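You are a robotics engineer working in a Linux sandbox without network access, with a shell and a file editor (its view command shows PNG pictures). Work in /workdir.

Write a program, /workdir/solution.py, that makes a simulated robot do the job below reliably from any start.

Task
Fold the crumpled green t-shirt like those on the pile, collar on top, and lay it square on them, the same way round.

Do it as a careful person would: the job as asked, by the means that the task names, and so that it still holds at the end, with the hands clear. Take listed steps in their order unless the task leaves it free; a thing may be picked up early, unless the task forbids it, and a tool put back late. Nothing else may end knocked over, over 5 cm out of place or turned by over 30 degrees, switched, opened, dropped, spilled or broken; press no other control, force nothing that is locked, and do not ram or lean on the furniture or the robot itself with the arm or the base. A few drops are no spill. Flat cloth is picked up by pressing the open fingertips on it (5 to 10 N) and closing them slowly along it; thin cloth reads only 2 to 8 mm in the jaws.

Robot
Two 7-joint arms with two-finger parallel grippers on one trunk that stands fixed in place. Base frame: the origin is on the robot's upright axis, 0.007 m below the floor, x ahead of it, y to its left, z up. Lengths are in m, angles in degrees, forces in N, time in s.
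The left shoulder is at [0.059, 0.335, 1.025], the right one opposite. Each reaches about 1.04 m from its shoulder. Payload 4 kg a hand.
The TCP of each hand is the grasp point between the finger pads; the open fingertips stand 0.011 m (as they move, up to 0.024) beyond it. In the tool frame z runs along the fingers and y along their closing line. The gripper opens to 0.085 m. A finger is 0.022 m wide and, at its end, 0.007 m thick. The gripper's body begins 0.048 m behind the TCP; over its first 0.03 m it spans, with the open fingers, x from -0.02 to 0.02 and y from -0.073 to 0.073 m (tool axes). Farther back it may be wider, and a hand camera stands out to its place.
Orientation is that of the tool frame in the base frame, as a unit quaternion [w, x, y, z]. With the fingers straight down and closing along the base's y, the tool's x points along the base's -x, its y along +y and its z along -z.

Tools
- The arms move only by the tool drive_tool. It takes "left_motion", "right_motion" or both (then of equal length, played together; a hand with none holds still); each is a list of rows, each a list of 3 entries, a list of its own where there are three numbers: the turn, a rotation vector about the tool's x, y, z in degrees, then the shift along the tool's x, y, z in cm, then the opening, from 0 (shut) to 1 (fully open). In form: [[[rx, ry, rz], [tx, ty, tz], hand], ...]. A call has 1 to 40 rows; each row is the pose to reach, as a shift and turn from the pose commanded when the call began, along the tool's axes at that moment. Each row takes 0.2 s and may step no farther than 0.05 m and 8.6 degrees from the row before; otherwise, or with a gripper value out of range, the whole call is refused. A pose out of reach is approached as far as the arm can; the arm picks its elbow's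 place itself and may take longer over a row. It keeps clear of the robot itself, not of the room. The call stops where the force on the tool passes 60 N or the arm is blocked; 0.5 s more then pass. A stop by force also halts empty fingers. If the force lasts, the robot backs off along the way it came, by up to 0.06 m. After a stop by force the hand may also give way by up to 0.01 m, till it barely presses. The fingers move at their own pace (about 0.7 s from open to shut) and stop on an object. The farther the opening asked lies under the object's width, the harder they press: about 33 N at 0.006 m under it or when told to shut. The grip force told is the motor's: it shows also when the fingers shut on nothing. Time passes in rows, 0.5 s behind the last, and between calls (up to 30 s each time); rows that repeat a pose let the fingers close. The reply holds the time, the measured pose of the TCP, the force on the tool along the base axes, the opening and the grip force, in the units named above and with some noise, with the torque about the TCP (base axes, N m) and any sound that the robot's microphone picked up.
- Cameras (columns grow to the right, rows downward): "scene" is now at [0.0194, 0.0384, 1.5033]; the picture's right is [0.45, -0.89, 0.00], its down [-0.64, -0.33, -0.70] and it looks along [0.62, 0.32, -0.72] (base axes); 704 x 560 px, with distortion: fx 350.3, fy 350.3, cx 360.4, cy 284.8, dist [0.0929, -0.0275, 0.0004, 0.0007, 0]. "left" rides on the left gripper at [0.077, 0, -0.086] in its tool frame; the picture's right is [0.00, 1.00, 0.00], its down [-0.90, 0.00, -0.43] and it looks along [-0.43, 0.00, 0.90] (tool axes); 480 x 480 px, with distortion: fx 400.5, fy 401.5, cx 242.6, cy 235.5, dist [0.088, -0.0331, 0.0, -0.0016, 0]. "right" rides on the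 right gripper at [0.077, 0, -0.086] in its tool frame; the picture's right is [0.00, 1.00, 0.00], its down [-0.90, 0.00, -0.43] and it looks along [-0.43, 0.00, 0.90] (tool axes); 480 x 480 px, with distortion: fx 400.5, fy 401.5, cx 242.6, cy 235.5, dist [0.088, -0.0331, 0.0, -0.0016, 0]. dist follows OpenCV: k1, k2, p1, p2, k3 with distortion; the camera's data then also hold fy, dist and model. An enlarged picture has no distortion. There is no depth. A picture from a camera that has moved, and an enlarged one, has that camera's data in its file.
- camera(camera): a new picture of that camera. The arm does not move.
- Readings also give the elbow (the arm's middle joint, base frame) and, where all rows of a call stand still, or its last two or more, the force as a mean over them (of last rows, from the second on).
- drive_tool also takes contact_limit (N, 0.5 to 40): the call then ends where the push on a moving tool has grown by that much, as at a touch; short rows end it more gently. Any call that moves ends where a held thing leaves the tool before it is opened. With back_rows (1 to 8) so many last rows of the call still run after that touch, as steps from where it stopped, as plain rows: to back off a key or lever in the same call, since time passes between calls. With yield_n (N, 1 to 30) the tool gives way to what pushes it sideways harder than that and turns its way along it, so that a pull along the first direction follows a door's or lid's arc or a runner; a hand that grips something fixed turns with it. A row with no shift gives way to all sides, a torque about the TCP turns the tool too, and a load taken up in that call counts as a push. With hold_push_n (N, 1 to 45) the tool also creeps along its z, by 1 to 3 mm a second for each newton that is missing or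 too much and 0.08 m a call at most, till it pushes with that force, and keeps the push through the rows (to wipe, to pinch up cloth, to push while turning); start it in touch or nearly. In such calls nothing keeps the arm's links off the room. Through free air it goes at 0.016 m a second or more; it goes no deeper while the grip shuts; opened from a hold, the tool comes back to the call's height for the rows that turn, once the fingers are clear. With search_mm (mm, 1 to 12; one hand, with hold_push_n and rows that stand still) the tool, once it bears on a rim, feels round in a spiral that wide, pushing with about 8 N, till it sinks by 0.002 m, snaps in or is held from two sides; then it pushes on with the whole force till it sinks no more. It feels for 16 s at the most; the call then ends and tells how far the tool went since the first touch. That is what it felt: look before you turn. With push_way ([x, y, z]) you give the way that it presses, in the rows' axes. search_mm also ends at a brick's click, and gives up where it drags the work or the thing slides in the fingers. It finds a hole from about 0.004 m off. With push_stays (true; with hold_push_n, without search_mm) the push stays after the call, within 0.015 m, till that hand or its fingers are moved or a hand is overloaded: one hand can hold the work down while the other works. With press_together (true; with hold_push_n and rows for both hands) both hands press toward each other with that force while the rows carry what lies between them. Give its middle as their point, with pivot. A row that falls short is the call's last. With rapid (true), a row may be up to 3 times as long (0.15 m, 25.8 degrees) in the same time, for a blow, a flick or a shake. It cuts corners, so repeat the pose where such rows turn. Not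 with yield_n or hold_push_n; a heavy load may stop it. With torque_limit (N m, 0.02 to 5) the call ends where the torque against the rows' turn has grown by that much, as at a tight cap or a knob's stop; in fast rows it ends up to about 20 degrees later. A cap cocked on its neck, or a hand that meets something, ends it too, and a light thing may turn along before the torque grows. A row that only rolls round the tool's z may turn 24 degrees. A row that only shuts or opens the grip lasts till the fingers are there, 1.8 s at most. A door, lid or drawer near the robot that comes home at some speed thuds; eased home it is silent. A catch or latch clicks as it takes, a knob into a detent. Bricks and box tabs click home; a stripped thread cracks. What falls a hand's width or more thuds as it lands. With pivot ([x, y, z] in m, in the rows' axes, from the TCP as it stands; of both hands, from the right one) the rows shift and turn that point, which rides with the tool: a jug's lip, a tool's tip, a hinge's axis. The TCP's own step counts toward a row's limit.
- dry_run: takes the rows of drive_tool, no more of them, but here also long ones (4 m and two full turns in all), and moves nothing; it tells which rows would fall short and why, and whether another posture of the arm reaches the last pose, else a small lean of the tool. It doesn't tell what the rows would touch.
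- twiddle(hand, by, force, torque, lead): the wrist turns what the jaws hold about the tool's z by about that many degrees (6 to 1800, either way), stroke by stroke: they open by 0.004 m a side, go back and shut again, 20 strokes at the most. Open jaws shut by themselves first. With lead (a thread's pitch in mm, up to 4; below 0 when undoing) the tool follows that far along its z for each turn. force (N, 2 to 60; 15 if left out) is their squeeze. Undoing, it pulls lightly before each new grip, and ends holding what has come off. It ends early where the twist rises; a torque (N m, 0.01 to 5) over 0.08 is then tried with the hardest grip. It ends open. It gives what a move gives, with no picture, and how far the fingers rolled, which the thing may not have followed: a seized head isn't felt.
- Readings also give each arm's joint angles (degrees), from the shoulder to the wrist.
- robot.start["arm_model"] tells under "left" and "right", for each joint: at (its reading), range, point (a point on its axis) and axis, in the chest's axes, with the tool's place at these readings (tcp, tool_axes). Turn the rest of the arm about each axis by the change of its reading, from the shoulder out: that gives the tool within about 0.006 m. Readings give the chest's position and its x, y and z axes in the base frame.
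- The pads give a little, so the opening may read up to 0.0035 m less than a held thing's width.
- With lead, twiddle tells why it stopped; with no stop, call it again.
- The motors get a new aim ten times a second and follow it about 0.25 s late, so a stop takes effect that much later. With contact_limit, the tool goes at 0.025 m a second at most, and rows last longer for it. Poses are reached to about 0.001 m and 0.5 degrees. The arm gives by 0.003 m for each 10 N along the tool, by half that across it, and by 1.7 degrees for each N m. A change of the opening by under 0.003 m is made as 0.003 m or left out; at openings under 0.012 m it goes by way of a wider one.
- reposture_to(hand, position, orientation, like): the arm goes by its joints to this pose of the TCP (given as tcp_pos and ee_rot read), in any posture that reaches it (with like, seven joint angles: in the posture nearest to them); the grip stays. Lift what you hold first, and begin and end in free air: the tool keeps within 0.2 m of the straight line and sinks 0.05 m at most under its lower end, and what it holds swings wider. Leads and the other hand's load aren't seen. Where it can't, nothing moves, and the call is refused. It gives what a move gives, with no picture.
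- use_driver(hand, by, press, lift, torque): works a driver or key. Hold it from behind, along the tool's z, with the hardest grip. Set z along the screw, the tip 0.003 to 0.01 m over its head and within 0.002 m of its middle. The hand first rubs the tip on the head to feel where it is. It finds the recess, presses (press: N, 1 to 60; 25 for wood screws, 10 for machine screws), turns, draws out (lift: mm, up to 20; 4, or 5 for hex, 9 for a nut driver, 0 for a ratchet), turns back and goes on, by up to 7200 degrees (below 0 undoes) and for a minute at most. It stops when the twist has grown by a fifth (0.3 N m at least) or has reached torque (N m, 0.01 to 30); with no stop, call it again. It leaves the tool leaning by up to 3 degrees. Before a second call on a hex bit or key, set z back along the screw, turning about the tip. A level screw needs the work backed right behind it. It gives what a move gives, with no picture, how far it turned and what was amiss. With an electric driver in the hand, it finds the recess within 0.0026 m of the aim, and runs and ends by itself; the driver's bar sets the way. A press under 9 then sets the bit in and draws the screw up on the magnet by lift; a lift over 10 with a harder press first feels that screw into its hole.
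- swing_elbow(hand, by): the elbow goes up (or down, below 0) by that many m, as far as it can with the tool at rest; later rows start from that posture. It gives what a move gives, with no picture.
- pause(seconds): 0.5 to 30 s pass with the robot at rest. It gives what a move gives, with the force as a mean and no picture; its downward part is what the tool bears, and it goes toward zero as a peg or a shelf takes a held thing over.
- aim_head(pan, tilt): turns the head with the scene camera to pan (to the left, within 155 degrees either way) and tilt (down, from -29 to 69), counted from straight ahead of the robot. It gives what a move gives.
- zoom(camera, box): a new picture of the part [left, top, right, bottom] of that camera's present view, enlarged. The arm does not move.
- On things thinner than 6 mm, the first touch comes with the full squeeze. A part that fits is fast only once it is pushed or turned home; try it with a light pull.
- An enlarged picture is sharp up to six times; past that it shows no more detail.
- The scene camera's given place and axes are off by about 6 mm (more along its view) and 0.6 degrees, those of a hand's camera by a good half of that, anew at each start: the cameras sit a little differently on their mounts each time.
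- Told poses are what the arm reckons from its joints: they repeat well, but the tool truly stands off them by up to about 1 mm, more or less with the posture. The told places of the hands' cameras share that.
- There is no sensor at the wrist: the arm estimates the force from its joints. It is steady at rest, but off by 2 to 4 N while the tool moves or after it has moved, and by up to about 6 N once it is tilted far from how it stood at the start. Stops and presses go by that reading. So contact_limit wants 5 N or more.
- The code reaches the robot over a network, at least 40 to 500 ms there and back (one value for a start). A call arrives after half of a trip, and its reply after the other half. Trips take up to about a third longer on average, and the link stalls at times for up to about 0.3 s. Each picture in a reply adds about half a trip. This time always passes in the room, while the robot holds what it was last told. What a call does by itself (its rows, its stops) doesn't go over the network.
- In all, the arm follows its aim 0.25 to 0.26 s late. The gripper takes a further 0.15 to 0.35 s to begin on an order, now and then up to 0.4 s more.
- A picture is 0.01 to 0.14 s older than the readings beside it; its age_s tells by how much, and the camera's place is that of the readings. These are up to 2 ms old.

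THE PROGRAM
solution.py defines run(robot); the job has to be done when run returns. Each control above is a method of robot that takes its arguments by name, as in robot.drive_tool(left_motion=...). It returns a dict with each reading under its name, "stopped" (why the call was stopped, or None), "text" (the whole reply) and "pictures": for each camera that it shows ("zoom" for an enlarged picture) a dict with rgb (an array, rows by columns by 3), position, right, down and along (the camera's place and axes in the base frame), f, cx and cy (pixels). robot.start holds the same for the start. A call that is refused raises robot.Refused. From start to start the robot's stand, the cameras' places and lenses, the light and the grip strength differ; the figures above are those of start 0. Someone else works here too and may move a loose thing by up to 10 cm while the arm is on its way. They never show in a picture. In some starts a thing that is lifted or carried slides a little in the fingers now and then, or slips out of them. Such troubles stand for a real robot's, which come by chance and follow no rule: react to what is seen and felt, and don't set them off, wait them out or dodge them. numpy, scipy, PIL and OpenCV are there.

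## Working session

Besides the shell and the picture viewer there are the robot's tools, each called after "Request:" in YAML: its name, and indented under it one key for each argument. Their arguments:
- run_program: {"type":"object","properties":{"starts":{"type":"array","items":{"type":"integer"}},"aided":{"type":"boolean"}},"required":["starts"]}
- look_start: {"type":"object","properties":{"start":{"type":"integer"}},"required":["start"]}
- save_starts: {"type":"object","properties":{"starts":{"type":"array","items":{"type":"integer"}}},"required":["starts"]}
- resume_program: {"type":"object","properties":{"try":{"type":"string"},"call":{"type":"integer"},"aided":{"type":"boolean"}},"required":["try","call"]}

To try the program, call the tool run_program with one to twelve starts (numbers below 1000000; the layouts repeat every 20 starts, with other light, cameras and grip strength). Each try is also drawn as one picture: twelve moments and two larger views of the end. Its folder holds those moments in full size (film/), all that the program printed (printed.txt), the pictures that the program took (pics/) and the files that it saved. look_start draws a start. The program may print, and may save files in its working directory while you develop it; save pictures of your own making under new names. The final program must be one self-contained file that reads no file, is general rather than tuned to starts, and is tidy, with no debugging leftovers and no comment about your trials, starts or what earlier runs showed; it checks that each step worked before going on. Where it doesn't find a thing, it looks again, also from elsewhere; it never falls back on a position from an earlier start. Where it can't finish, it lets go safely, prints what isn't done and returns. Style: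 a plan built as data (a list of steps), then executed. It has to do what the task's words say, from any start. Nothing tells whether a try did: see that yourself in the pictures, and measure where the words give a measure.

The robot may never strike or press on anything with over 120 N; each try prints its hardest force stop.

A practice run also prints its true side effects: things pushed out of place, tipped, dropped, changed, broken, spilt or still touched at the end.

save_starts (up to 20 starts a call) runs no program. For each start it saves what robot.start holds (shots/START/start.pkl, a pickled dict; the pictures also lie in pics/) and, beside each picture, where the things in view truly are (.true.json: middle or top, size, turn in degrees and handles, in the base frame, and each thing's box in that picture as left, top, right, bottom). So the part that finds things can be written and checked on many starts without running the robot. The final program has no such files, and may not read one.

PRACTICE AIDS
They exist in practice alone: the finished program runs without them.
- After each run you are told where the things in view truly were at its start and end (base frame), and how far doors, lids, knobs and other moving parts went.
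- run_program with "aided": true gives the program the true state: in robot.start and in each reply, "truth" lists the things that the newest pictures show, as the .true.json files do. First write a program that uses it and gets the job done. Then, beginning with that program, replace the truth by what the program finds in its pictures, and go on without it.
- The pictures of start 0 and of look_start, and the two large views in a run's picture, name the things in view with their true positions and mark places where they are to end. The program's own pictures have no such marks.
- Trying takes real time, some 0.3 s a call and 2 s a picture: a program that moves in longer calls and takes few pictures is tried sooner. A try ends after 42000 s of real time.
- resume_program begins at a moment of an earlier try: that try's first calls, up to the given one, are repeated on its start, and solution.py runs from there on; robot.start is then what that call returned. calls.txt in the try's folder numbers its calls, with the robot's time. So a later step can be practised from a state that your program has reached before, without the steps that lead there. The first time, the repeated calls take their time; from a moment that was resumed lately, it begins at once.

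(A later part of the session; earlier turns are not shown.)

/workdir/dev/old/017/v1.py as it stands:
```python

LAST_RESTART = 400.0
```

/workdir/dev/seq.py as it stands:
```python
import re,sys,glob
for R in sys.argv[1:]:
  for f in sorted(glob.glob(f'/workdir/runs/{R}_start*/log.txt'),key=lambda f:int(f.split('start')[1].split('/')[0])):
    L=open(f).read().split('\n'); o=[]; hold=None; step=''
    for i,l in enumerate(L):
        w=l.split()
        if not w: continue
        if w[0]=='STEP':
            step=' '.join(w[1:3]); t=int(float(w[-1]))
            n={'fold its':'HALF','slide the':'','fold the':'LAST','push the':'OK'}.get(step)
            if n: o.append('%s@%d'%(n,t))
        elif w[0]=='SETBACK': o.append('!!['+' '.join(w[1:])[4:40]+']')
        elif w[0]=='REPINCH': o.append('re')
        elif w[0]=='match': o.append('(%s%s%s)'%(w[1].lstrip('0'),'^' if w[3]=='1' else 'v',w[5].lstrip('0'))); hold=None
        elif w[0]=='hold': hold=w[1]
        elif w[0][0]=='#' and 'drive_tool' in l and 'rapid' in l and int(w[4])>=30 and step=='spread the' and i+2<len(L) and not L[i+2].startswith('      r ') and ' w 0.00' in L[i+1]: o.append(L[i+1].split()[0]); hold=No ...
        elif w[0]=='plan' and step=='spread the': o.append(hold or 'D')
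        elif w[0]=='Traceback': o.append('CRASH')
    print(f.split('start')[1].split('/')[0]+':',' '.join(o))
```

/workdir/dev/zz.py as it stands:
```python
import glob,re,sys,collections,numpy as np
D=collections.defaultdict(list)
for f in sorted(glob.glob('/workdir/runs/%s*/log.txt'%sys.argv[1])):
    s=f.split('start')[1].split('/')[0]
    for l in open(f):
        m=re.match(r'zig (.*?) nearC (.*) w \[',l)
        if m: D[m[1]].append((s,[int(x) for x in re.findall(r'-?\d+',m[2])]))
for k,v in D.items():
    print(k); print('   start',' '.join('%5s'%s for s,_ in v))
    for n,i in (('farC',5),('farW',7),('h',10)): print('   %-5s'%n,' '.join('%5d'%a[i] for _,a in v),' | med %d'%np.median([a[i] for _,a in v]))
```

Request:
run_program:
  starts: [3000,3001,3002,3003,3004,3005,3006,3009,2014,2019,107,2009]
  aided: true

```text
start 3000: the program ran to its end; ended at 221 s after 139 calls; force stops 1, the hardest at 88 N; side effects: ts pile was pushed out of place; picture: runs/018_start3000/film.png
truly, at the start (base frame, m): green t-shirt middle [0.744, 0.08, 0.761], its own corners (two of the hem, then the upper outer ends) [[0.709, 0.09, 0.733], [0.716, 0.148, 0.733], [0.699, 0.11, 0.754], [0.778, 0.081, 0.733]], the middle of its top edge [0.775, 0.145, 0.734], 21% lying open; folded green t-shirt middle [0.742, -0.294, 0.762], turned -86.0 degrees
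truly, at the end (base frame, m): green t-shirt middle [0.8, 0.022, 0.739], its own corners (two of the hem, then the upper outer ends) [[0.849, -0.235, 0.733], [0.756, -0.147, 0.738], [0.744, 0.216, 0.735], [0.618, -0.01, 0.74]], the middle of its top edge [0.772, 0.205, 0.733], 51% lying open; pepper packet middle [0.15, -0.683, 0.787], turned 1.0 degrees; salt packet middle [0.145, -0.68, 0.783], turned 5.0 degrees; pepper packet middle [0.144, -0.688, 0.779], turned 5.0 degrees; salt packet middle [0.151, -0.687, 0.775], turned 4.0 degrees; packet caddy middle [0.146, -0.684, 0.781], turned 3.0 degrees; salt packet middle [0.143, -0.687, 0.767], turned -2.0 degrees
Trying again, since a move was stopped: stopped in row 16 (right hand): the force on the tool passed its limit at 88 N (the readings are from after the stop); the commanded pose is now the measured one.
Trying again, since the pile cannot be made out.
Trying again, since the pile cannot be made out.
Trying again, since the pile cannot be made out.
Trying again, since the pile cannot be made out.
Trying again, since the pile cannot be made out.
Trying again, since the pile cannot be made out.
Trying again, since the pile cannot be made out.
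Trying again, since the pile cannot be made out.
Trying again, since the pile cannot be made out.
Trying again, since the pile cannot be made out.
Trying again, since the pile cannot be made out.
Trying again, since the pile cannot be made out.
Trying again, since the pile cannot be made out.
Stopped, since the pile cannot be made out. Not done: have the shirt lie clear of the pile; spread the shirt face up; fold its lower half under; slide the pile to where both hands reach; measure the pile from above; fold the sides under and lay it on the pile; smooth it down; have it lie neat and square on the pile; push the pile back to its place.

start 3001: the program ran to its end; ended at 359 s after 116 calls; force stops 0; side effects: none; picture: runs/018_start3001/film.png
truly, at the start (base frame, m): green t-shirt middle [0.694, -0.329, 0.765], its own corners (two of the hem, then the upper outer ends) [[0.66, -0.316, 0.737], [0.672, -0.259, 0.737], [0.651, -0.295, 0.758], [0.728, -0.331, 0.737]], the middle of its top edge [0.73, -0.267, 0.738], 21% lying open; folded green t-shirt middle [0.659, -0.701, 0.767], turned -91.0 degrees
truly, at the end (base frame, m): green t-shirt middle [0.764, -0.039, 0.742], its own corners (two of the hem, then the upper outer ends) [[0.532, -0.164, 0.737], [0.813, -0.288, 0.746], [0.964, -0.031, 0.78], [0.602, 0.164, 0.744]], the middle of its top edge [0.77, 0.008, 0.74], 77% lying open
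Trying again, since the fold across the waist is not straight or not in the middle.
Stopped, since dev time cap. Not done: spread the shirt face up; fold its lower half under; slide the pile to where both hands reach; measure the pile from above; fold the sides under and lay it on the pile; smooth it down; have it lie neat and square on the pile; push the pile back to its place.

start 3002: the program ran to its end; ended at 444 s after 158 calls; force stops 0; side effects: none; picture: runs/018_start3002/film.png
truly, at the start (base frame, m): green t-shirt middle [0.687, -0.322, 0.761], its own corners (two of the hem, then the upper outer ends) [[0.652, -0.309, 0.733], [0.664, -0.251, 0.733], [0.644, -0.288, 0.755], [0.721, -0.322, 0.733]], the middle of its top edge [0.723, -0.259, 0.734], 21% lying open; folded green t-shirt middle [0.656, -0.694, 0.763], turned -91.0 degrees
truly, at the end (base frame, m): green t-shirt middle [0.646, -0.697, 0.784], its own corners (two of the hem, then the upper outer ends) [[0.738, -0.714, 0.775], [0.742, -0.758, 0.775], [0.625, -0.652, 0.791], [0.71, -0.745, 0.774]], the middle of its top edge [0.754, -0.723, 0.78], 28% lying open
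inspect [0.019 0.002 0.002 0.008] [0.006 0.001] -8 0.028
The shirt lies folded on the pile.

start 3003: the program ran to its end; ended at 478 s after 159 calls; force stops 0; side effects: none; picture: runs/018_start3003/film.png
truly, at the start (base frame, m): green t-shirt middle [0.668, 0.363, 0.768], its own corners (two of the hem, then the upper outer ends) [[0.637, 0.343, 0.74], [0.598, 0.387, 0.74], [0.615, 0.349, 0.761], [0.689, 0.39, 0.74]], the middle of its top edge [0.64, 0.429, 0.741], 21% lying open
truly, at the end (base frame, m): green t-shirt middle [0.935, 0.102, 0.792], its own corners (two of the hem, then the upper outer ends) [[0.989, 0.176, 0.782], [0.988, 0.16, 0.782], [0.926, 0.164, 0.784], [0.987, 0.093, 0.79]], the middle of its top edge [1.006, 0.19, 0.782], 28% lying open; juice bottle middle [-0.023, 0.851, 0.786], turned -39.0 degrees
inspect [ 0.014 -0.001 -0.004  0.007] [0.011 0.001] 3 0.032
The shirt lies folded on the pile.

start 3004: the program ran to its end; ended at 526 s after 179 calls; force stops 0; side effects: none; picture: runs/018_start3004/film.png
truly, at the start (base frame, m): green t-shirt middle [0.689, 0.334, 0.763], its own corners (two of the hem, then the upper outer ends) [[0.657, 0.316, 0.735], [0.62, 0.362, 0.735], [0.635, 0.323, 0.756], [0.712, 0.36, 0.735]], the middle of its top edge [0.664, 0.402, 0.736], 21% lying open
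truly, at the end (base frame, m): green t-shirt middle [0.949, 0.059, 0.786], its own corners (two of the hem, then the upper outer ends) [[1.011, 0.124, 0.778], [1.039, 0.099, 0.776], [0.946, 0.104, 0.776], [0.997, 0.056, 0.783]], the middle of its top edge [1.018, 0.145, 0.785], 29% lying open; juice bottle middle [0.022, 0.854, 0.781], turned -42.0 degrees
inspect [ 0.018  0.008 -0.004  0.006] [0.008 0.005] 5 0.026
The shirt lies folded on the pile.

start 3005: the program ran to its end; ended at 383 s after 140 calls; force stops 0; side effects: none; picture: runs/018_start3005/film.png
truly, at the start (base frame, m): green t-shirt middle [0.711, -0.272, 0.773], its own corners (two of the hem, then the upper outer ends) [[0.676, -0.261, 0.745], [0.685, -0.203, 0.745], [0.667, -0.24, 0.766], [0.746, -0.272, 0.745]], the middle of its top edge [0.744, -0.208, 0.746], 21% lying open; folded green t-shirt middle [0.695, -0.646, 0.774], turned -88.0 degrees
truly, at the end (base frame, m): green t-shirt middle [0.663, -0.642, 0.796], its own corners (two of the hem, then the upper outer ends) [[0.749, -0.66, 0.786], [0.76, -0.678, 0.786], [0.7, -0.599, 0.795], [0.671, -0.71, 0.786]], the middle of its top edge [0.778, -0.639, 0.789], 27% lying open; egg rest middle [0.569, 0.64, 0.748], turned -90.0 degrees; pepper packet middle [0.089, -1.012, 0.799], turned -1.0 degrees
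inspect [ 0.009 -0.006  0.01   0.03 ] [0.001 0.005] 6 0.030
The shirt lies folded on the pile.

start 3006: the program ran to its end; ended at 445 s after 176 calls; force stops 0; side effects: none; picture: runs/018_start3006/film.png
truly, at the start (base frame, m): green t-shirt middle [0.712, -0.269, 0.763], its own corners (two of the hem, then the upper outer ends) [[0.677, -0.26, 0.735], [0.683, -0.201, 0.735], [0.667, -0.24, 0.757], [0.747, -0.267, 0.735]], the middle of its top edge [0.742, -0.204, 0.736], 21% lying open; folded green t-shirt middle [0.717, -0.643, 0.765], turned -85.0 degrees; folded green t-shirt middle [0.728, -0.65, 0.744], turned -88.0 degrees
truly, at the end (base frame, m): green t-shirt middle [0.693, -0.648, 0.788], its own corners (two of the hem, then the upper outer ends) [[0.759, -0.65, 0.788], [0.765, -0.651, 0.787], [0.71, -0.609, 0.793], [0.732, -0.687, 0.776]], the middle of its top edge [0.815, -0.65, 0.779], 28% lying open; egg rest middle [0.522, 0.634, 0.739], turned -87.0 degrees
Trying again, since the hands cannot take the shirt to the pile from where it lies.
inspect [ 0.016 -0.003 -0.006  0.009] [ 0.015 -0.004] 0 0.032
The shirt lies folded on the pile.

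start 3009: the program ran to its end; ended at 494 s after 160 calls; force stops 0; side effects: none; picture: runs/018_start3009/film.png
truly, at the start (base frame, m): green t-shirt middle [0.711, -0.235, 0.774], its own corners (two of the hem, then the upper outer ends) [[0.675, -0.226, 0.746], [0.68, -0.168, 0.746], [0.665, -0.206, 0.767], [0.745, -0.232, 0.746]], the middle of its top edge [0.739, -0.169, 0.747], 21% lying open; folded green t-shirt middle [0.722, -0.609, 0.776], turned -84.0 degrees; folded green t-shirt middle [0.733, -0.616, 0.754], turned -87.0 degrees
truly, at the end (base frame, m): green t-shirt middle [0.658, -0.616, 0.788], its own corners (two of the hem, then the upper outer ends) [[0.485, -0.655, 0.71], [0.603, -0.527, 0.79], [0.757, -0.55, 0.788], [0.723, -0.66, 0.792]], the middle of its top edge [0.817, -0.603, 0.788], 36% lying open; egg rest middle [0.505, 0.665, 0.749], turned -86.0 degrees; juice bottle middle [0.585, 0.601, 0.792], turned -86.0 degrees; packet caddy middle [0.138, -1.018, 0.794], turned 4.0 degrees
inspect [0.013 0.006 0.062 0.008] [ 0.008 -0.001] 4 0.034
The shirt lies folded on the pile.

start 2014: the program ran to its end; ended at 573 s after 191 calls; force stops 0; side effects: none; picture: runs/018_start2014/film.png
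truly, at the start (base frame, m): green t-shirt middle [0.709, -0.269, 0.764], its own corners (two of the hem, then the upper outer ends) [[0.674, -0.258, 0.736], [0.683, -0.199, 0.736], [0.664, -0.237, 0.758], [0.743, -0.268, 0.736]], the middle of its top edge [0.742, -0.205, 0.737], 21% lying open; folded green t-shirt middle [0.693, -0.642, 0.766], turned -88.0 degrees; folded green t-shirt middle [0.704, -0.65, 0.745], turned -91.0 degrees
truly, at the end (base frame, m): green t-shirt middle [0.669, -0.644, 0.788], its own corners (two of the hem, then the upper outer ends) [[0.754, -0.669, 0.778], [0.758, -0.647, 0.78], [0.683, -0.603, 0.792], [0.707, -0.709, 0.777]], the middle of its top edge [0.786, -0.651, 0.781], 27% lying open; egg rest middle [0.566, 0.644, 0.74], turned -90.0 degrees
Trying again, since a move was stopped: stopped in row 21 (right hand): the held thing left the tool; the commanded pose is now the measured one.
inspect [ 0.007 -0.003 -0.002  0.006] [-0.005  0.005] -3 0.032
The shirt lies folded on the pile.

start 2019: the program ran to its end; ended at 347 s after 143 calls; force stops 0; side effects: none; picture: runs/018_start2019/film.png
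truly, at the start (base frame, m): green t-shirt middle [0.759, 0.028, 0.777], its own corners (two of the hem, then the upper outer ends) [[0.723, 0.036, 0.748], [0.728, 0.095, 0.748], [0.712, 0.056, 0.77], [0.793, 0.03, 0.748]], the middle of its top edge [0.787, 0.094, 0.749], 21% lying open; folded green t-shirt middle [0.769, -0.346, 0.778], turned -84.0 degrees; folded green t-shirt middle [0.78, -0.353, 0.757], turned -87.0 degrees
truly, at the end (base frame, m): green t-shirt middle [0.748, -0.35, 0.8], its own corners (two of the hem, then the upper outer ends) [[0.823, -0.329, 0.793], [0.802, -0.359, 0.801], [0.757, -0.315, 0.808], [0.814, -0.382, 0.789]], the middle of its top edge [0.874, -0.357, 0.786], 31% lying open; pepper packet middle [0.19, -0.754, 0.802], turned 3.0 degrees; salt packet middle [0.184, -0.751, 0.799], turned 7.0 degrees; pepper packet middle [0.184, -0.759, 0.795], turned 7.0 degrees; packet caddy middle [0.185, -0.755, 0.797], turned 4.0 degrees; salt packet middle [0.19, -0.758, 0.791], turned 6.0 degrees; croissant middle [0.336, -0.929, 0.801]
inspect [0.02  0.01  0.002 0.007] [ 0.019 -0.002] -4 0.034
The shirt lies folded on the pile.

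start 107: the program ran to its end; ended at 599 s after 198 calls; force stops 0; side effects: ts pile was pushed out of place; picture: runs/018_start107/film.png
truly, at the start (base frame, m): green t-shirt middle [0.804, 0.162, 0.764], its own corners (two of the hem, then the upper outer ends) [[0.77, 0.148, 0.736], [0.74, 0.199, 0.736], [0.75, 0.158, 0.757], [0.831, 0.184, 0.736]], the middle of its top edge [0.789, 0.232, 0.737], 21% lying open
truly, at the end (base frame, m): green t-shirt middle [0.844, -0.076, 0.78], its own corners (two of the hem, then the upper outer ends) [[0.763, -0.126, 0.751], [0.734, -0.065, 0.74], [0.874, 0.031, 0.777], [0.918, -0.084, 0.781]], the middle of its top edge [0.976, -0.001, 0.778], 31% lying open; juice bottle middle [0.214, 0.767, 0.782], turned -50.0 degrees; egg rest middle [0.112, 0.772, 0.739], turned -50.0 degrees
inspect [ 0.026 -0.001  0.061  0.053] [-0.004 -0.001] 5 0.038
Stopped, since the pile cannot be made out. Not done: push the pile back to its place.

start 2009: the program ran to its end; ended at 531 s after 173 calls; force stops 0; side effects: none; picture: runs/018_start2009/film.png
truly, at the start (base frame, m): green t-shirt middle [0.711, -0.235, 0.775], its own corners (two of the hem, then the upper outer ends) [[0.675, -0.226, 0.747], [0.68, -0.168, 0.747], [0.665, -0.206, 0.768], [0.745, -0.232, 0.747]], the middle of its top edge [0.739, -0.169, 0.748], 21% lying open; folded green t-shirt middle [0.722, -0.609, 0.776], turned -84.0 degrees; folded green t-shirt middle [0.733, -0.616, 0.755], turned -87.0 degrees
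truly, at the end (base frame, m): green t-shirt middle [0.711, -0.617, 0.798], its own corners (two of the hem, then the upper outer ends) [[0.793, -0.596, 0.788], [0.812, -0.631, 0.788], [0.771, -0.58, 0.788], [0.724, -0.645, 0.804]], the middle of its top edge [0.822, -0.602, 0.787], 29% lying open; egg rest middle [0.505, 0.665, 0.75], turned -86.0 degrees; juice bottle middle [0.585, 0.601, 0.793], turned -86.0 degrees
inspect [ 0.017  0.009 -0.002  0.006] [0.009 0.004] 9 0.032
The shirt lies folded on the pile.
```

```bash
cd /workdir/dev; python seq.py 018 | cut -c1-260; python zz.py 018; d=../runs/018_start3000; n=$(grep -n SETBACK $d/log.txt | head -1 | cut -d: -f1); sed -n "$((n-32)),$((n+32))p" $d/log.txt | cut -c1-260; ls $d | tr '\n' ' '
```

```text
107: (.45v.27) r l D (.49v.40) r D (.37v.42) r D (.84^.72) side (1.37^.96) HALF@255 LAST@330 OK@565 !![pile cannot be made out]
2009: (.40v.26) r l r D (.40v.51) r l D (.84^.65) top (1.03^.90) HALF@249 re LAST@321 OK@512
2014: (.40v.27) r !![ve was stopped: stopped in row 21 (r] (.26v.25) r l r D (.34v.51) r D (1.01^.72) top (1.28^.97) HALF@248 LAST@320 OK@553
2019: (.37v.26) r l D (1.03v.67) top (1.07^.82) HALF@136 LAST@194 re OK@325
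3000: (.36v.27) r l D !![ve was stopped: stopped in row 16 (r] !![pile cannot be made out] !![pile cannot be made out] !![pile cannot be made out] !![pile cannot be made out] !![pile cannot be made out] !![pile cannot be made out] !![pile cannot be made out] !
3001: (.40v.26) r l r l D (.92^.71) side (1.50^.93) HALF@209 !![fold across the waist is not straigh] (.41^.56) r l D (.80v.72) side
3002: (.40v.26) r l D (.87v.76) side (1.13^.91) HALF@144 LAST@207 re OK@423
3003: (.41v.27) l l D (.99^.77) side (1.27^.90) side (1.28^.83) top (1.11^.96) HALF@218 LAST@282 OK@464
3004: (.40v.26) l l l l D (.33v.38) l D (1.13v.77) top re (1.28^.83) HALF@231 LAST@298 re OK@500
3005: (.40v.27) r l D (.90^.71) side (1.66^1.02) HALF@134 LAST@195 OK@367
3006: (.41v.27) r l D (.93^.81) top (1.38^.90) HALF@133 !![hands cannot take the shirt to the p] (.55^.54) top (1.33^.98) HALF@200 LAST@258 re OK@427
3009: (.41v.27) r l D (.84^.69) top (1.12^.80) HALF@153 LAST@226 OK@474
F
   start   107   107  2009  2009  2014  3002  3002  3003  3003  3004  3005  3006  3006  3009
   farC    -87   -98   -95   -98   -77   -93   -86   -96   -91   -84   -96   -89   -87   -98  | med -92
   farW    -74    46   -90   -97   -85   -84   -86   -73   -87   -88   -89   -79   -79   -92  | med -85
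   h        32    50    32    31    38    33    33    40    41    36    33    36    38    33  | med 34
C
   start   107   107  2009  2009  2014  3002  3002  3003  3004  3005  3009
   farC    -81   -95   -92   -91   -67   -77   -87   -89   -82   -93   -90  | med -89
   farW    -63    59   -76   -80   -66   -71   -80   -81   -87   -80   -85  | med -80
   h        41    50    34    31    38    35    35    36    36    33    36  | med 36
B
   start   107   107  2009  2014  2014  3002  3003  3004  3005  3005  3009
   farC    -86   -83   -89   -86   -67   -89   -88   -80   -92   -94   -88  | med -88
   farW    -75    91   -86   -75   -78   -81   -82   -82   -76   -90   -82  | med -81
   h        37    44    32    37    37    34    38    37    38    36    44  | med 37
A
   start   107  2009  2014  2014  2019  2019  3002  3003  3004  3004  3005  3005  3006  3009  3009
   farC    -96   -95   -92   -80  -102   -95   -96   -96   -82   -95   -96  -103   -81   -97   -97  | med -96
   farW    -92   -95   -93   -88   -74   -84   -92   -90   -94   -98   -84   -97   -91   -90   -71  | med -91
   h        45    30    36    39    36    42    33    44    37    35    38    31    33    32    54  | med 36
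L
   start   107  2009  2014  2014  2019  3002  3003  3003  3004  3004  3005  3005  3006  3006  3009  3009
   farC    -76   -87   -81   -70   -90   -91   -91   -92   -84   -88   -86   -96   -78   -83   -89   -92  | med -87
   farW    -57   -89   -80   -81   -65   -80   -84   -89   -88   -98   -77   -91   -70   -82   -88   -75  | med -81
   h        42    31    38    36    40    38    42    36    37    35    34    32    36    37    32    51  | med 36
K
   start   107  2009  2009  2014  2019  3002  3002  3003  3003  3004  3004  3005  3006  3006  3009  3009
   farC    -83   -92   -94   -78   -90   -88   -88   -86   -99   -92   -84   -96   -87   -84   -93   -80  | med -88
   farW     51   -87   -99   -84   -75   -84   -87   -90   -85   -87   -92   -92   -76   -78   -88  -100  | med -87
   h        51    31    31    39    39    36    35    42    37    35    36    33    38    37    36    46  | med 36
      err mm {'l': array([ 1., -1.,  4.]), 'r': array([-1.,  2., -6.])}
#31 t=82 drive_tool rows 7 real 50 sim 2.8  
      r [ 0.835 -0.127  0.787] hd 18 ln 16 w 0.0252 F [0.1, 0.2, 1.5] g 0.0 j [11, 72, -16, 28, 16, 65, -1]
      err mm {'l': array([0., 0., 0.]), 'r': array([-2.,  2., -5.])}
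#32 t=86 drive_tool rows 12 real 71 sim 4.1 {'rapid': True} 
      r [ 0.25  -0.686  1.024] hd -62 ln 0 w 0.0499 F [-0.8, -0.3, 0.7] g 0.0 j [-62, 13, 0, 91, 0, 76, 0]
      err mm {'l': array([ 0.,  0., -0.]), 'r': array([ 2., -3., -6.])}
#33 t=95 drive_tool rows 37 real 121 sim 8.5 {'rapid': True} 
      l [0.731 0.484 0.756] hd 13 ln 0 w 0.0032 F [-0.7, 0.0, 0.9] g 20.4 j [-14, 68, -4, 40, 4, 72, -1]
      err mm {'l': array([-1.,  2., -6.]), 'r': array([ 3., -2., -6.])}
#34 t=95 zoom rows 0 real 5 sim 0.0  
      truth [[0.691, 0.035, 0.734], [0.622, 0.114, 0.737], [0.68, 0.436, 0.732], [0.661, 0.196, 0.732]] [0.685, 0.437, 0.74] 0.42 0.777 
plan 0 cost 74 skew 0 ('left', 'right') tilt 0.0 grip 0
#35 t=100 drive_tool rows 14 real 71 sim 5.2 {'rapid': True} 
      r [0.691 0.045 0.747] hd 31 ln 4 w 0.0400 F [-0.5, -0.2, 0.3] g 0.1 j [27, 75, -20, 28, 20, 75, -5]
      err mm {'l': array([-1.,  2., -6.]), 'r': array([-2., -1., -4.])}
#36 t=102 drive_tool rows 2 real 32 sim 2.1  
      r [0.693 0.047 0.732] hd 31 ln 4 w 0.0400 F [-1.5, -1.0, 1.5] g 0.2 j [27, 77, -20, 25, 20, 76, -4]
      err mm {'l': array([-1.,  2., -6.]), 'r': array([ 0.,  1., -0.])}
#37 t=104 drive_tool rows 3 real 41 sim 2.4 {'hold_push_n': 6.5} 
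      r [0.694 0.049 0.733] hd 31 ln 4 w 0.0036 F [-1.1, 1.2, 5.8] g 20.5 j [27, 77, -20, 26, 20, 75, -5]
      err mm {'l': array([-1.,  2., -6.]), 'r': array([1., 3., 1.])}
#38 t=109 drive_tool rows 17 real 71 sim 4.4  
      l [0.527 0.224 1.03 ] hd 18 ln 0 w 0.0032 F [-0.3, -0.9, 0.4] g 20.7 j [8, 24, -6, 75, 2, 81, -32]
      r [ 0.528 -0.223  1.031] hd 36 ln 0 w 0.0032 F [-1.2, 0.1, -0.7] g 20.8 j [-4, 26, -27, 74, 12, 83, 14]
      err mm {'l': array([-2.,  1., -6.]), 'r': array([-0., -3., -5.])}
#39 t=109 zoom rows 0 real 4 sim 0.0  
      truth [[0.524, -0.227, 1.034], [0.494, -0.147, 0.94], [0.495, 0.216, 0.935], [0.517, -0.005, 0.794]] [0.509, 0.196, 0.963] 0.24 1.052 
#40 t=114 drive_tool rows 16 real 70 sim 5.0  stopped in row 16 (right hand): the force on the tool passed its limit
      l [0.848 0.225 0.739] hd 18 ln 14 w 0.0032 F [-0.8, -0.7, 1.0] g 20.7 j [7, 76, -4, 27, 4, 64, -26]
      r [ 0.847 -0.223  0.736] hd 36 ln 13 w 0.0032 F [-1.5, -0.1, 1.5] g 20.2 j [4, 78, -19, 23, 19, 67, 24]
      > stops so far: 1, the hardest at 88 N
SETBACK a move was stopped: stopped in row 16 (right hand): the force on the tool passed its limit at 88 N (the readings are from after the stop); the commanded pose is now the measured one
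#41 t=116 drive_tool rows 7 real 32 sim 2.3  
      l [0.848 0.225 0.77 ] hd 18 ln 14 w 0.0252 F [-0.2, -0.2, -0.7] g 0.1 j [7, 74, -4, 25, 4, 67, -26]
      r [ 0.846 -0.222  0.766] hd 36 ln 14 w 0.0252 F [-1.6, -0.3, -0.5] g 0.0 j [4, 75, -19, 25, 19, 68, 24]
      > stops so far: 1, the hardest at 88 N
#42 t=120 drive_tool rows 11 real 3 sim 3.9 {'rapid': True} 
      l [0.249 0.684 1.028] hd 62 ln 0 w 0.0504 F [-1.3, -0.4, 1.3] g 0.1 j [-55, 13, 10, 90, -3, 77, 3]
      r [ 0.247 -0.684  1.028] hd -62 ln 0 w 0.0504 F [-0.8, -0.5, 1.2] g 0.1 j [-60, 13, 3, 91, -1, 76, 1]
      > stops so far: 1, the hardest at 88 N
STEP have the shirt lie clear of the pile 119.9
#43 t=120 zoom rows 0 real 1 sim 0.0  
      truth [[0.849, -0.235, 0.733], [0.756, -0.147, 0.738], [0.744, 0.216, 0.735], [0.618, -0.01, 0.74]] [0.772, 0.205, 0.733] 0.51 0.761 
pile Rect(centre=array([ 0.741, -0.29 ]), angle=56.14327778682645, half=array([0.114, 0.092])) Lettering(frame=Rect(centre=array([ 0.744, -0.292]), angle=145.68821977333283, half=array([0.016, 0.031])), area=0.00291375) [([0.75, -0.296, 0.762], -34.0), ([0.756
miss 0.0115
#44 t=120 zoom rows 0 real 1 sim 0.0  
      truth [[0.849, -0.235, 0.733], [0.756, -0.147, 0.738], [0.744, 0.216, 0.735], [0.618, -0.01, 0.74]] [0.772, 0.205, 0.733] 0.51 0.761 
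pile Rect(centre=array([ 0.159, -0.003]), angle=-1.3172361808009354, half=array([0.114, 0.092])) Lettering(frame=Rect(centre=array([ 0.746, -0.292]), angle=146.21276808982864, half=array([0.015, 0.031])), area=0.00262575) [([0.75, -0.296, 0.762], -34.0), ([0.7
miss 0.0076
#45 t=120 zoom rows 0 real 1 sim 0.0  
      truth [[0.849, -0.235, 0.733], [0.756, -0.147, 0.738], [0.744, 0.216, 0.735], [0.618, -0.01, 0.74]] [0.772, 0.205, 0.733] 0.51 0.761 
#46 t=120 zoom rows 0 real 1 sim 0.0  
      truth [[0.849, -0.235, 0.733], [0.756, -0.147, 0.738], [0.744, 0.216, 0.735], [0.618, -0.01, 0.74]] [0.772, 0.205, 0.733] 0.51 0.761 
#47 t=120 zoom rows 0 real 1 sim 0.0  
      truth [[0.849, -0.235, 0.733], [0.756, -0.147, 0.738], [0.744, 0.216, 0.735], [0.618, -0.01, 0.74]] [0.772, 0.205, 0.733] 0.51 0.761 
SETBACK the pile cannot be made out
#48 t=126 drive_tool rows 7 real 2 sim 6.6  
      l [0.248 0.685 1.06 ] hd 62 ln 0 w 0.0252 F [-0.7, -0.2, 0.3] g 0.2 j [-54, 12, 10, 86, -2, 82, 3]
      r [ 0.247 -0.684  1.058] hd -62 ln 0 w 0.0252 F [-1.8, 1.2, 0.2] g 0.0 j [-60, 12, 3, 86, -1, 82, 1]
      > stops so far: 1, the hardest at 88 N
STEP have the shirt lie clear of the pile 126.5
#49 t=126 zoom rows 0 real 1 sim 0.0  
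      truth [[0.849, -0.235, 0.733], [0.756, -0.147, 0.738], [0.744, 0.216, 0.735], [0.618, -0.01, 0.74]] [0.772, 0.205, 0.733] 0.51 0.761 
#50 t=126 zoom rows 0 real 1 sim 0.0  
calls.txt d021_heap.jpg d027_rope.jpg d034_rope.jpg d039_air.jpg film film.png k017_bench.pkl k019_look.pkl k021_look.pkl k027_look.pkl k034_look.pkl k045_look.pkl k051_look.pkl k058_look.pkl k065_look.pkl k072_look.pkl k079_look.pkl k086_look.pkl k093_look.pkl k100_look.pkl k107_look.pkl k114_look.pkl k121_look.pkl k128_look.pkl k135_look.pkl log.txt pics printed.txt solution.py 
```

View /workdir/runs/018_start3000/film.png

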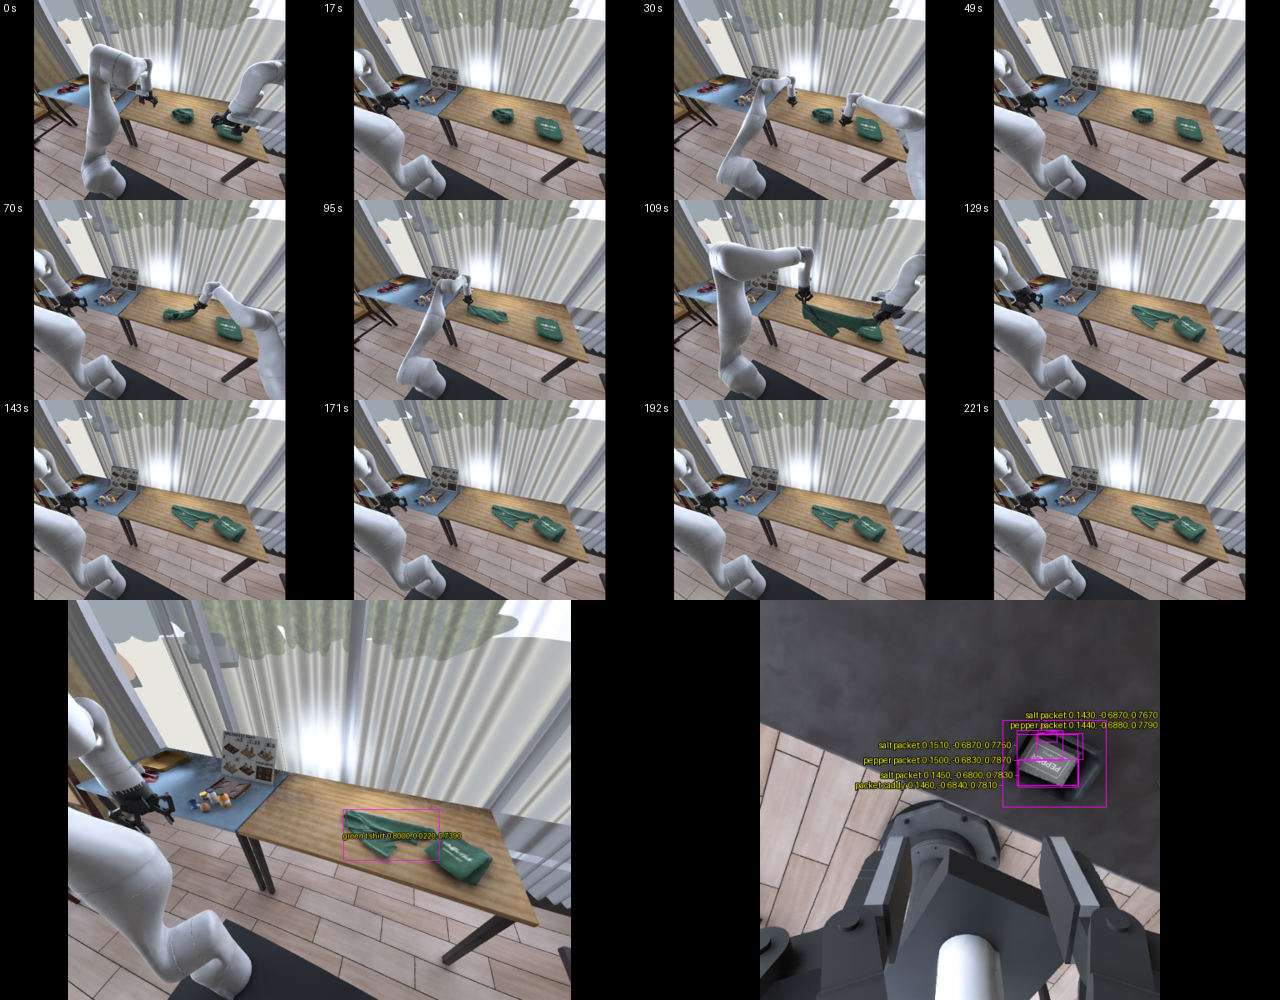

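```bash
cd /workdir/dev; ls; wc -l p[0-9]*.py dbg.py v1.py; cat p1_base.py
```

```text
D.py
L.py
b.sh
dbg.py
e1.py
e2.py
e3.py
e4.py
e5.py
e6.py
e7.py
e8.py
e9.py
ed.py
fake.py
ft.sh
hw.py
key.sh
lay.py
lib0.py
mont.py
old
old_p4_008.txt
p1_base.py
p2_vision.py
p2b_shirt.py
p3_arms.py
p4_cell.py
p5_bench.py
p6_job.py
pe.py
pl.py
pw.py
seq.py
t1.py
t10.py
t11.py
t12.py
t13.py
t14.py
t15.py
t16.py
t17.py
t18.py
t19.py
t2.py
t20.py
t21.py
t22.py
t23.py
t24.py
t25.py
t3.py
t4.py
t5.py
t6.py
t7.py
t8.py
t9.py
u.py
v1.py
zz.py
   112 p1_base.py
   301 p2_vision.py
    90 p2b_shirt.py
   247 p3_arms.py
   195 p4_cell.py
   381 p5_bench.py
   513 p6_job.py
    78 dbg.py
    44 v1.py
  1961 total
"""Spread a crumpled t-shirt, fold it to the size of the pile beside it and lay it on that pile."""

from collections import namedtuple
from contextlib import suppress
from functools import cached_property, lru_cache
from itertools import product

import cv2
import numpy as np
from scipy import ndimage, optimize
from scipy.spatial import cKDTree
from scipy.spatial.transform import Rotation

HANDS = ("left", "right")
OTHER = {"left": "right", "right": "left"}
SIDE = {"left": 1.0, "right": -1.0}
UP = np.array([0.0, 0.0, 1.0])


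class Setback(Exception):
    """A step did not work; the job can be taken up again from what is then seen."""


class GiveUp(Exception):
    """The job cannot be finished."""


# ---------------------------------------------------------------- plane geometry

def norm(v):
    return np.linalg.norm(v, axis=-1)


def unit(v):
    v = np.asarray(v, float)
    return v / np.maximum(norm(v), 1e-9)[..., None]


def toward(degrees):
    a = np.radians(degrees)
    return np.stack([np.cos(a), np.sin(a)], -1)


def bearing(v):
    v = np.asarray(v, float)
    return np.degrees(np.arctan2(v[..., 1], v[..., 0]))


def wrap(degrees, period=360.0):
    return (degrees + period / 2) % period - period / 2


def turned(v, degrees):
    v, d = np.asarray(v, float), toward(degrees)
    return np.stack([v[..., 0] * d[..., 0] - v[..., 1] * d[..., 1],
                     v[..., 0] * d[..., 1] + v[..., 1] * d[..., 0]], -1)


def at(xy, z):
    xy = np.asarray(xy, float)[..., :2]
    return np.concatenate([xy, np.broadcast_to(z, xy.shape[:-1])[..., None]], -1)


def resample(loop, step):
    """Evenly spaced points along a closed polygon."""
    closed = np.vstack([loop, loop[:1]])
    run = np.r_[0, np.cumsum(norm(np.diff(closed, axis=0)))]
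    marks = np.linspace(0, run[-1], max(8, int(run[-1] / step)), endpoint=False)
    return np.column_stack([np.interp(marks, run, closed[:, k]) for k in (0, 1)])


def signed_area(loop):
    ahead = np.roll(loop, -1, 0)
    return 0.5 * float(np.sum(loop[:, 0] * ahead[:, 1] - loop[:, 1] * ahead[:, 0]))


def normals(loop, reach=1):
    """Outward normals of an anticlockwise loop."""
    return turned(unit(np.roll(loop, -reach, 0) - np.roll(loop, reach, 0)), -90.0)


class Rect(namedtuple("Rect", "centre angle half")):
    """A rectangle in the plane; its own x runs along `angle`."""

    def local(self, xy):
        return turned(np.asarray(xy)[..., :2] - self.centre, -self.angle)

    def world(self, xy):
        return self.centre + turned(xy, self.angle)

    def each(self, points):
        """`world` for a whole array of frames, with the points along the last axis but one."""
        return self.centre[..., None, :] + turned(np.asarray(points)[..., :2], np.asarray(self.angle)[..., None])

    def depth(self, xy):
        """How far points lie inside (negative outside)."""
        over = np.abs(self.local(xy)) - self.half
        return -(norm(np.maximum(over, 0)) + np.minimum(over.max(-1), 0))

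    def corners(self):
        return self.world(np.array([[1, 1], [-1, 1], [-1, -1], [1, -1]]) * self.half)


def hull(points):
    return np.float64(cv2.approxPolyDP(cv2.convexHull(np.float32(points)), 0.005, True)[:, 0])


def bounding_rect(points):
    centre, size, angle = cv2.minAreaRect(np.float32(points))
    return Rect(np.array(centre), float(angle), np.array(size) / 2)
```

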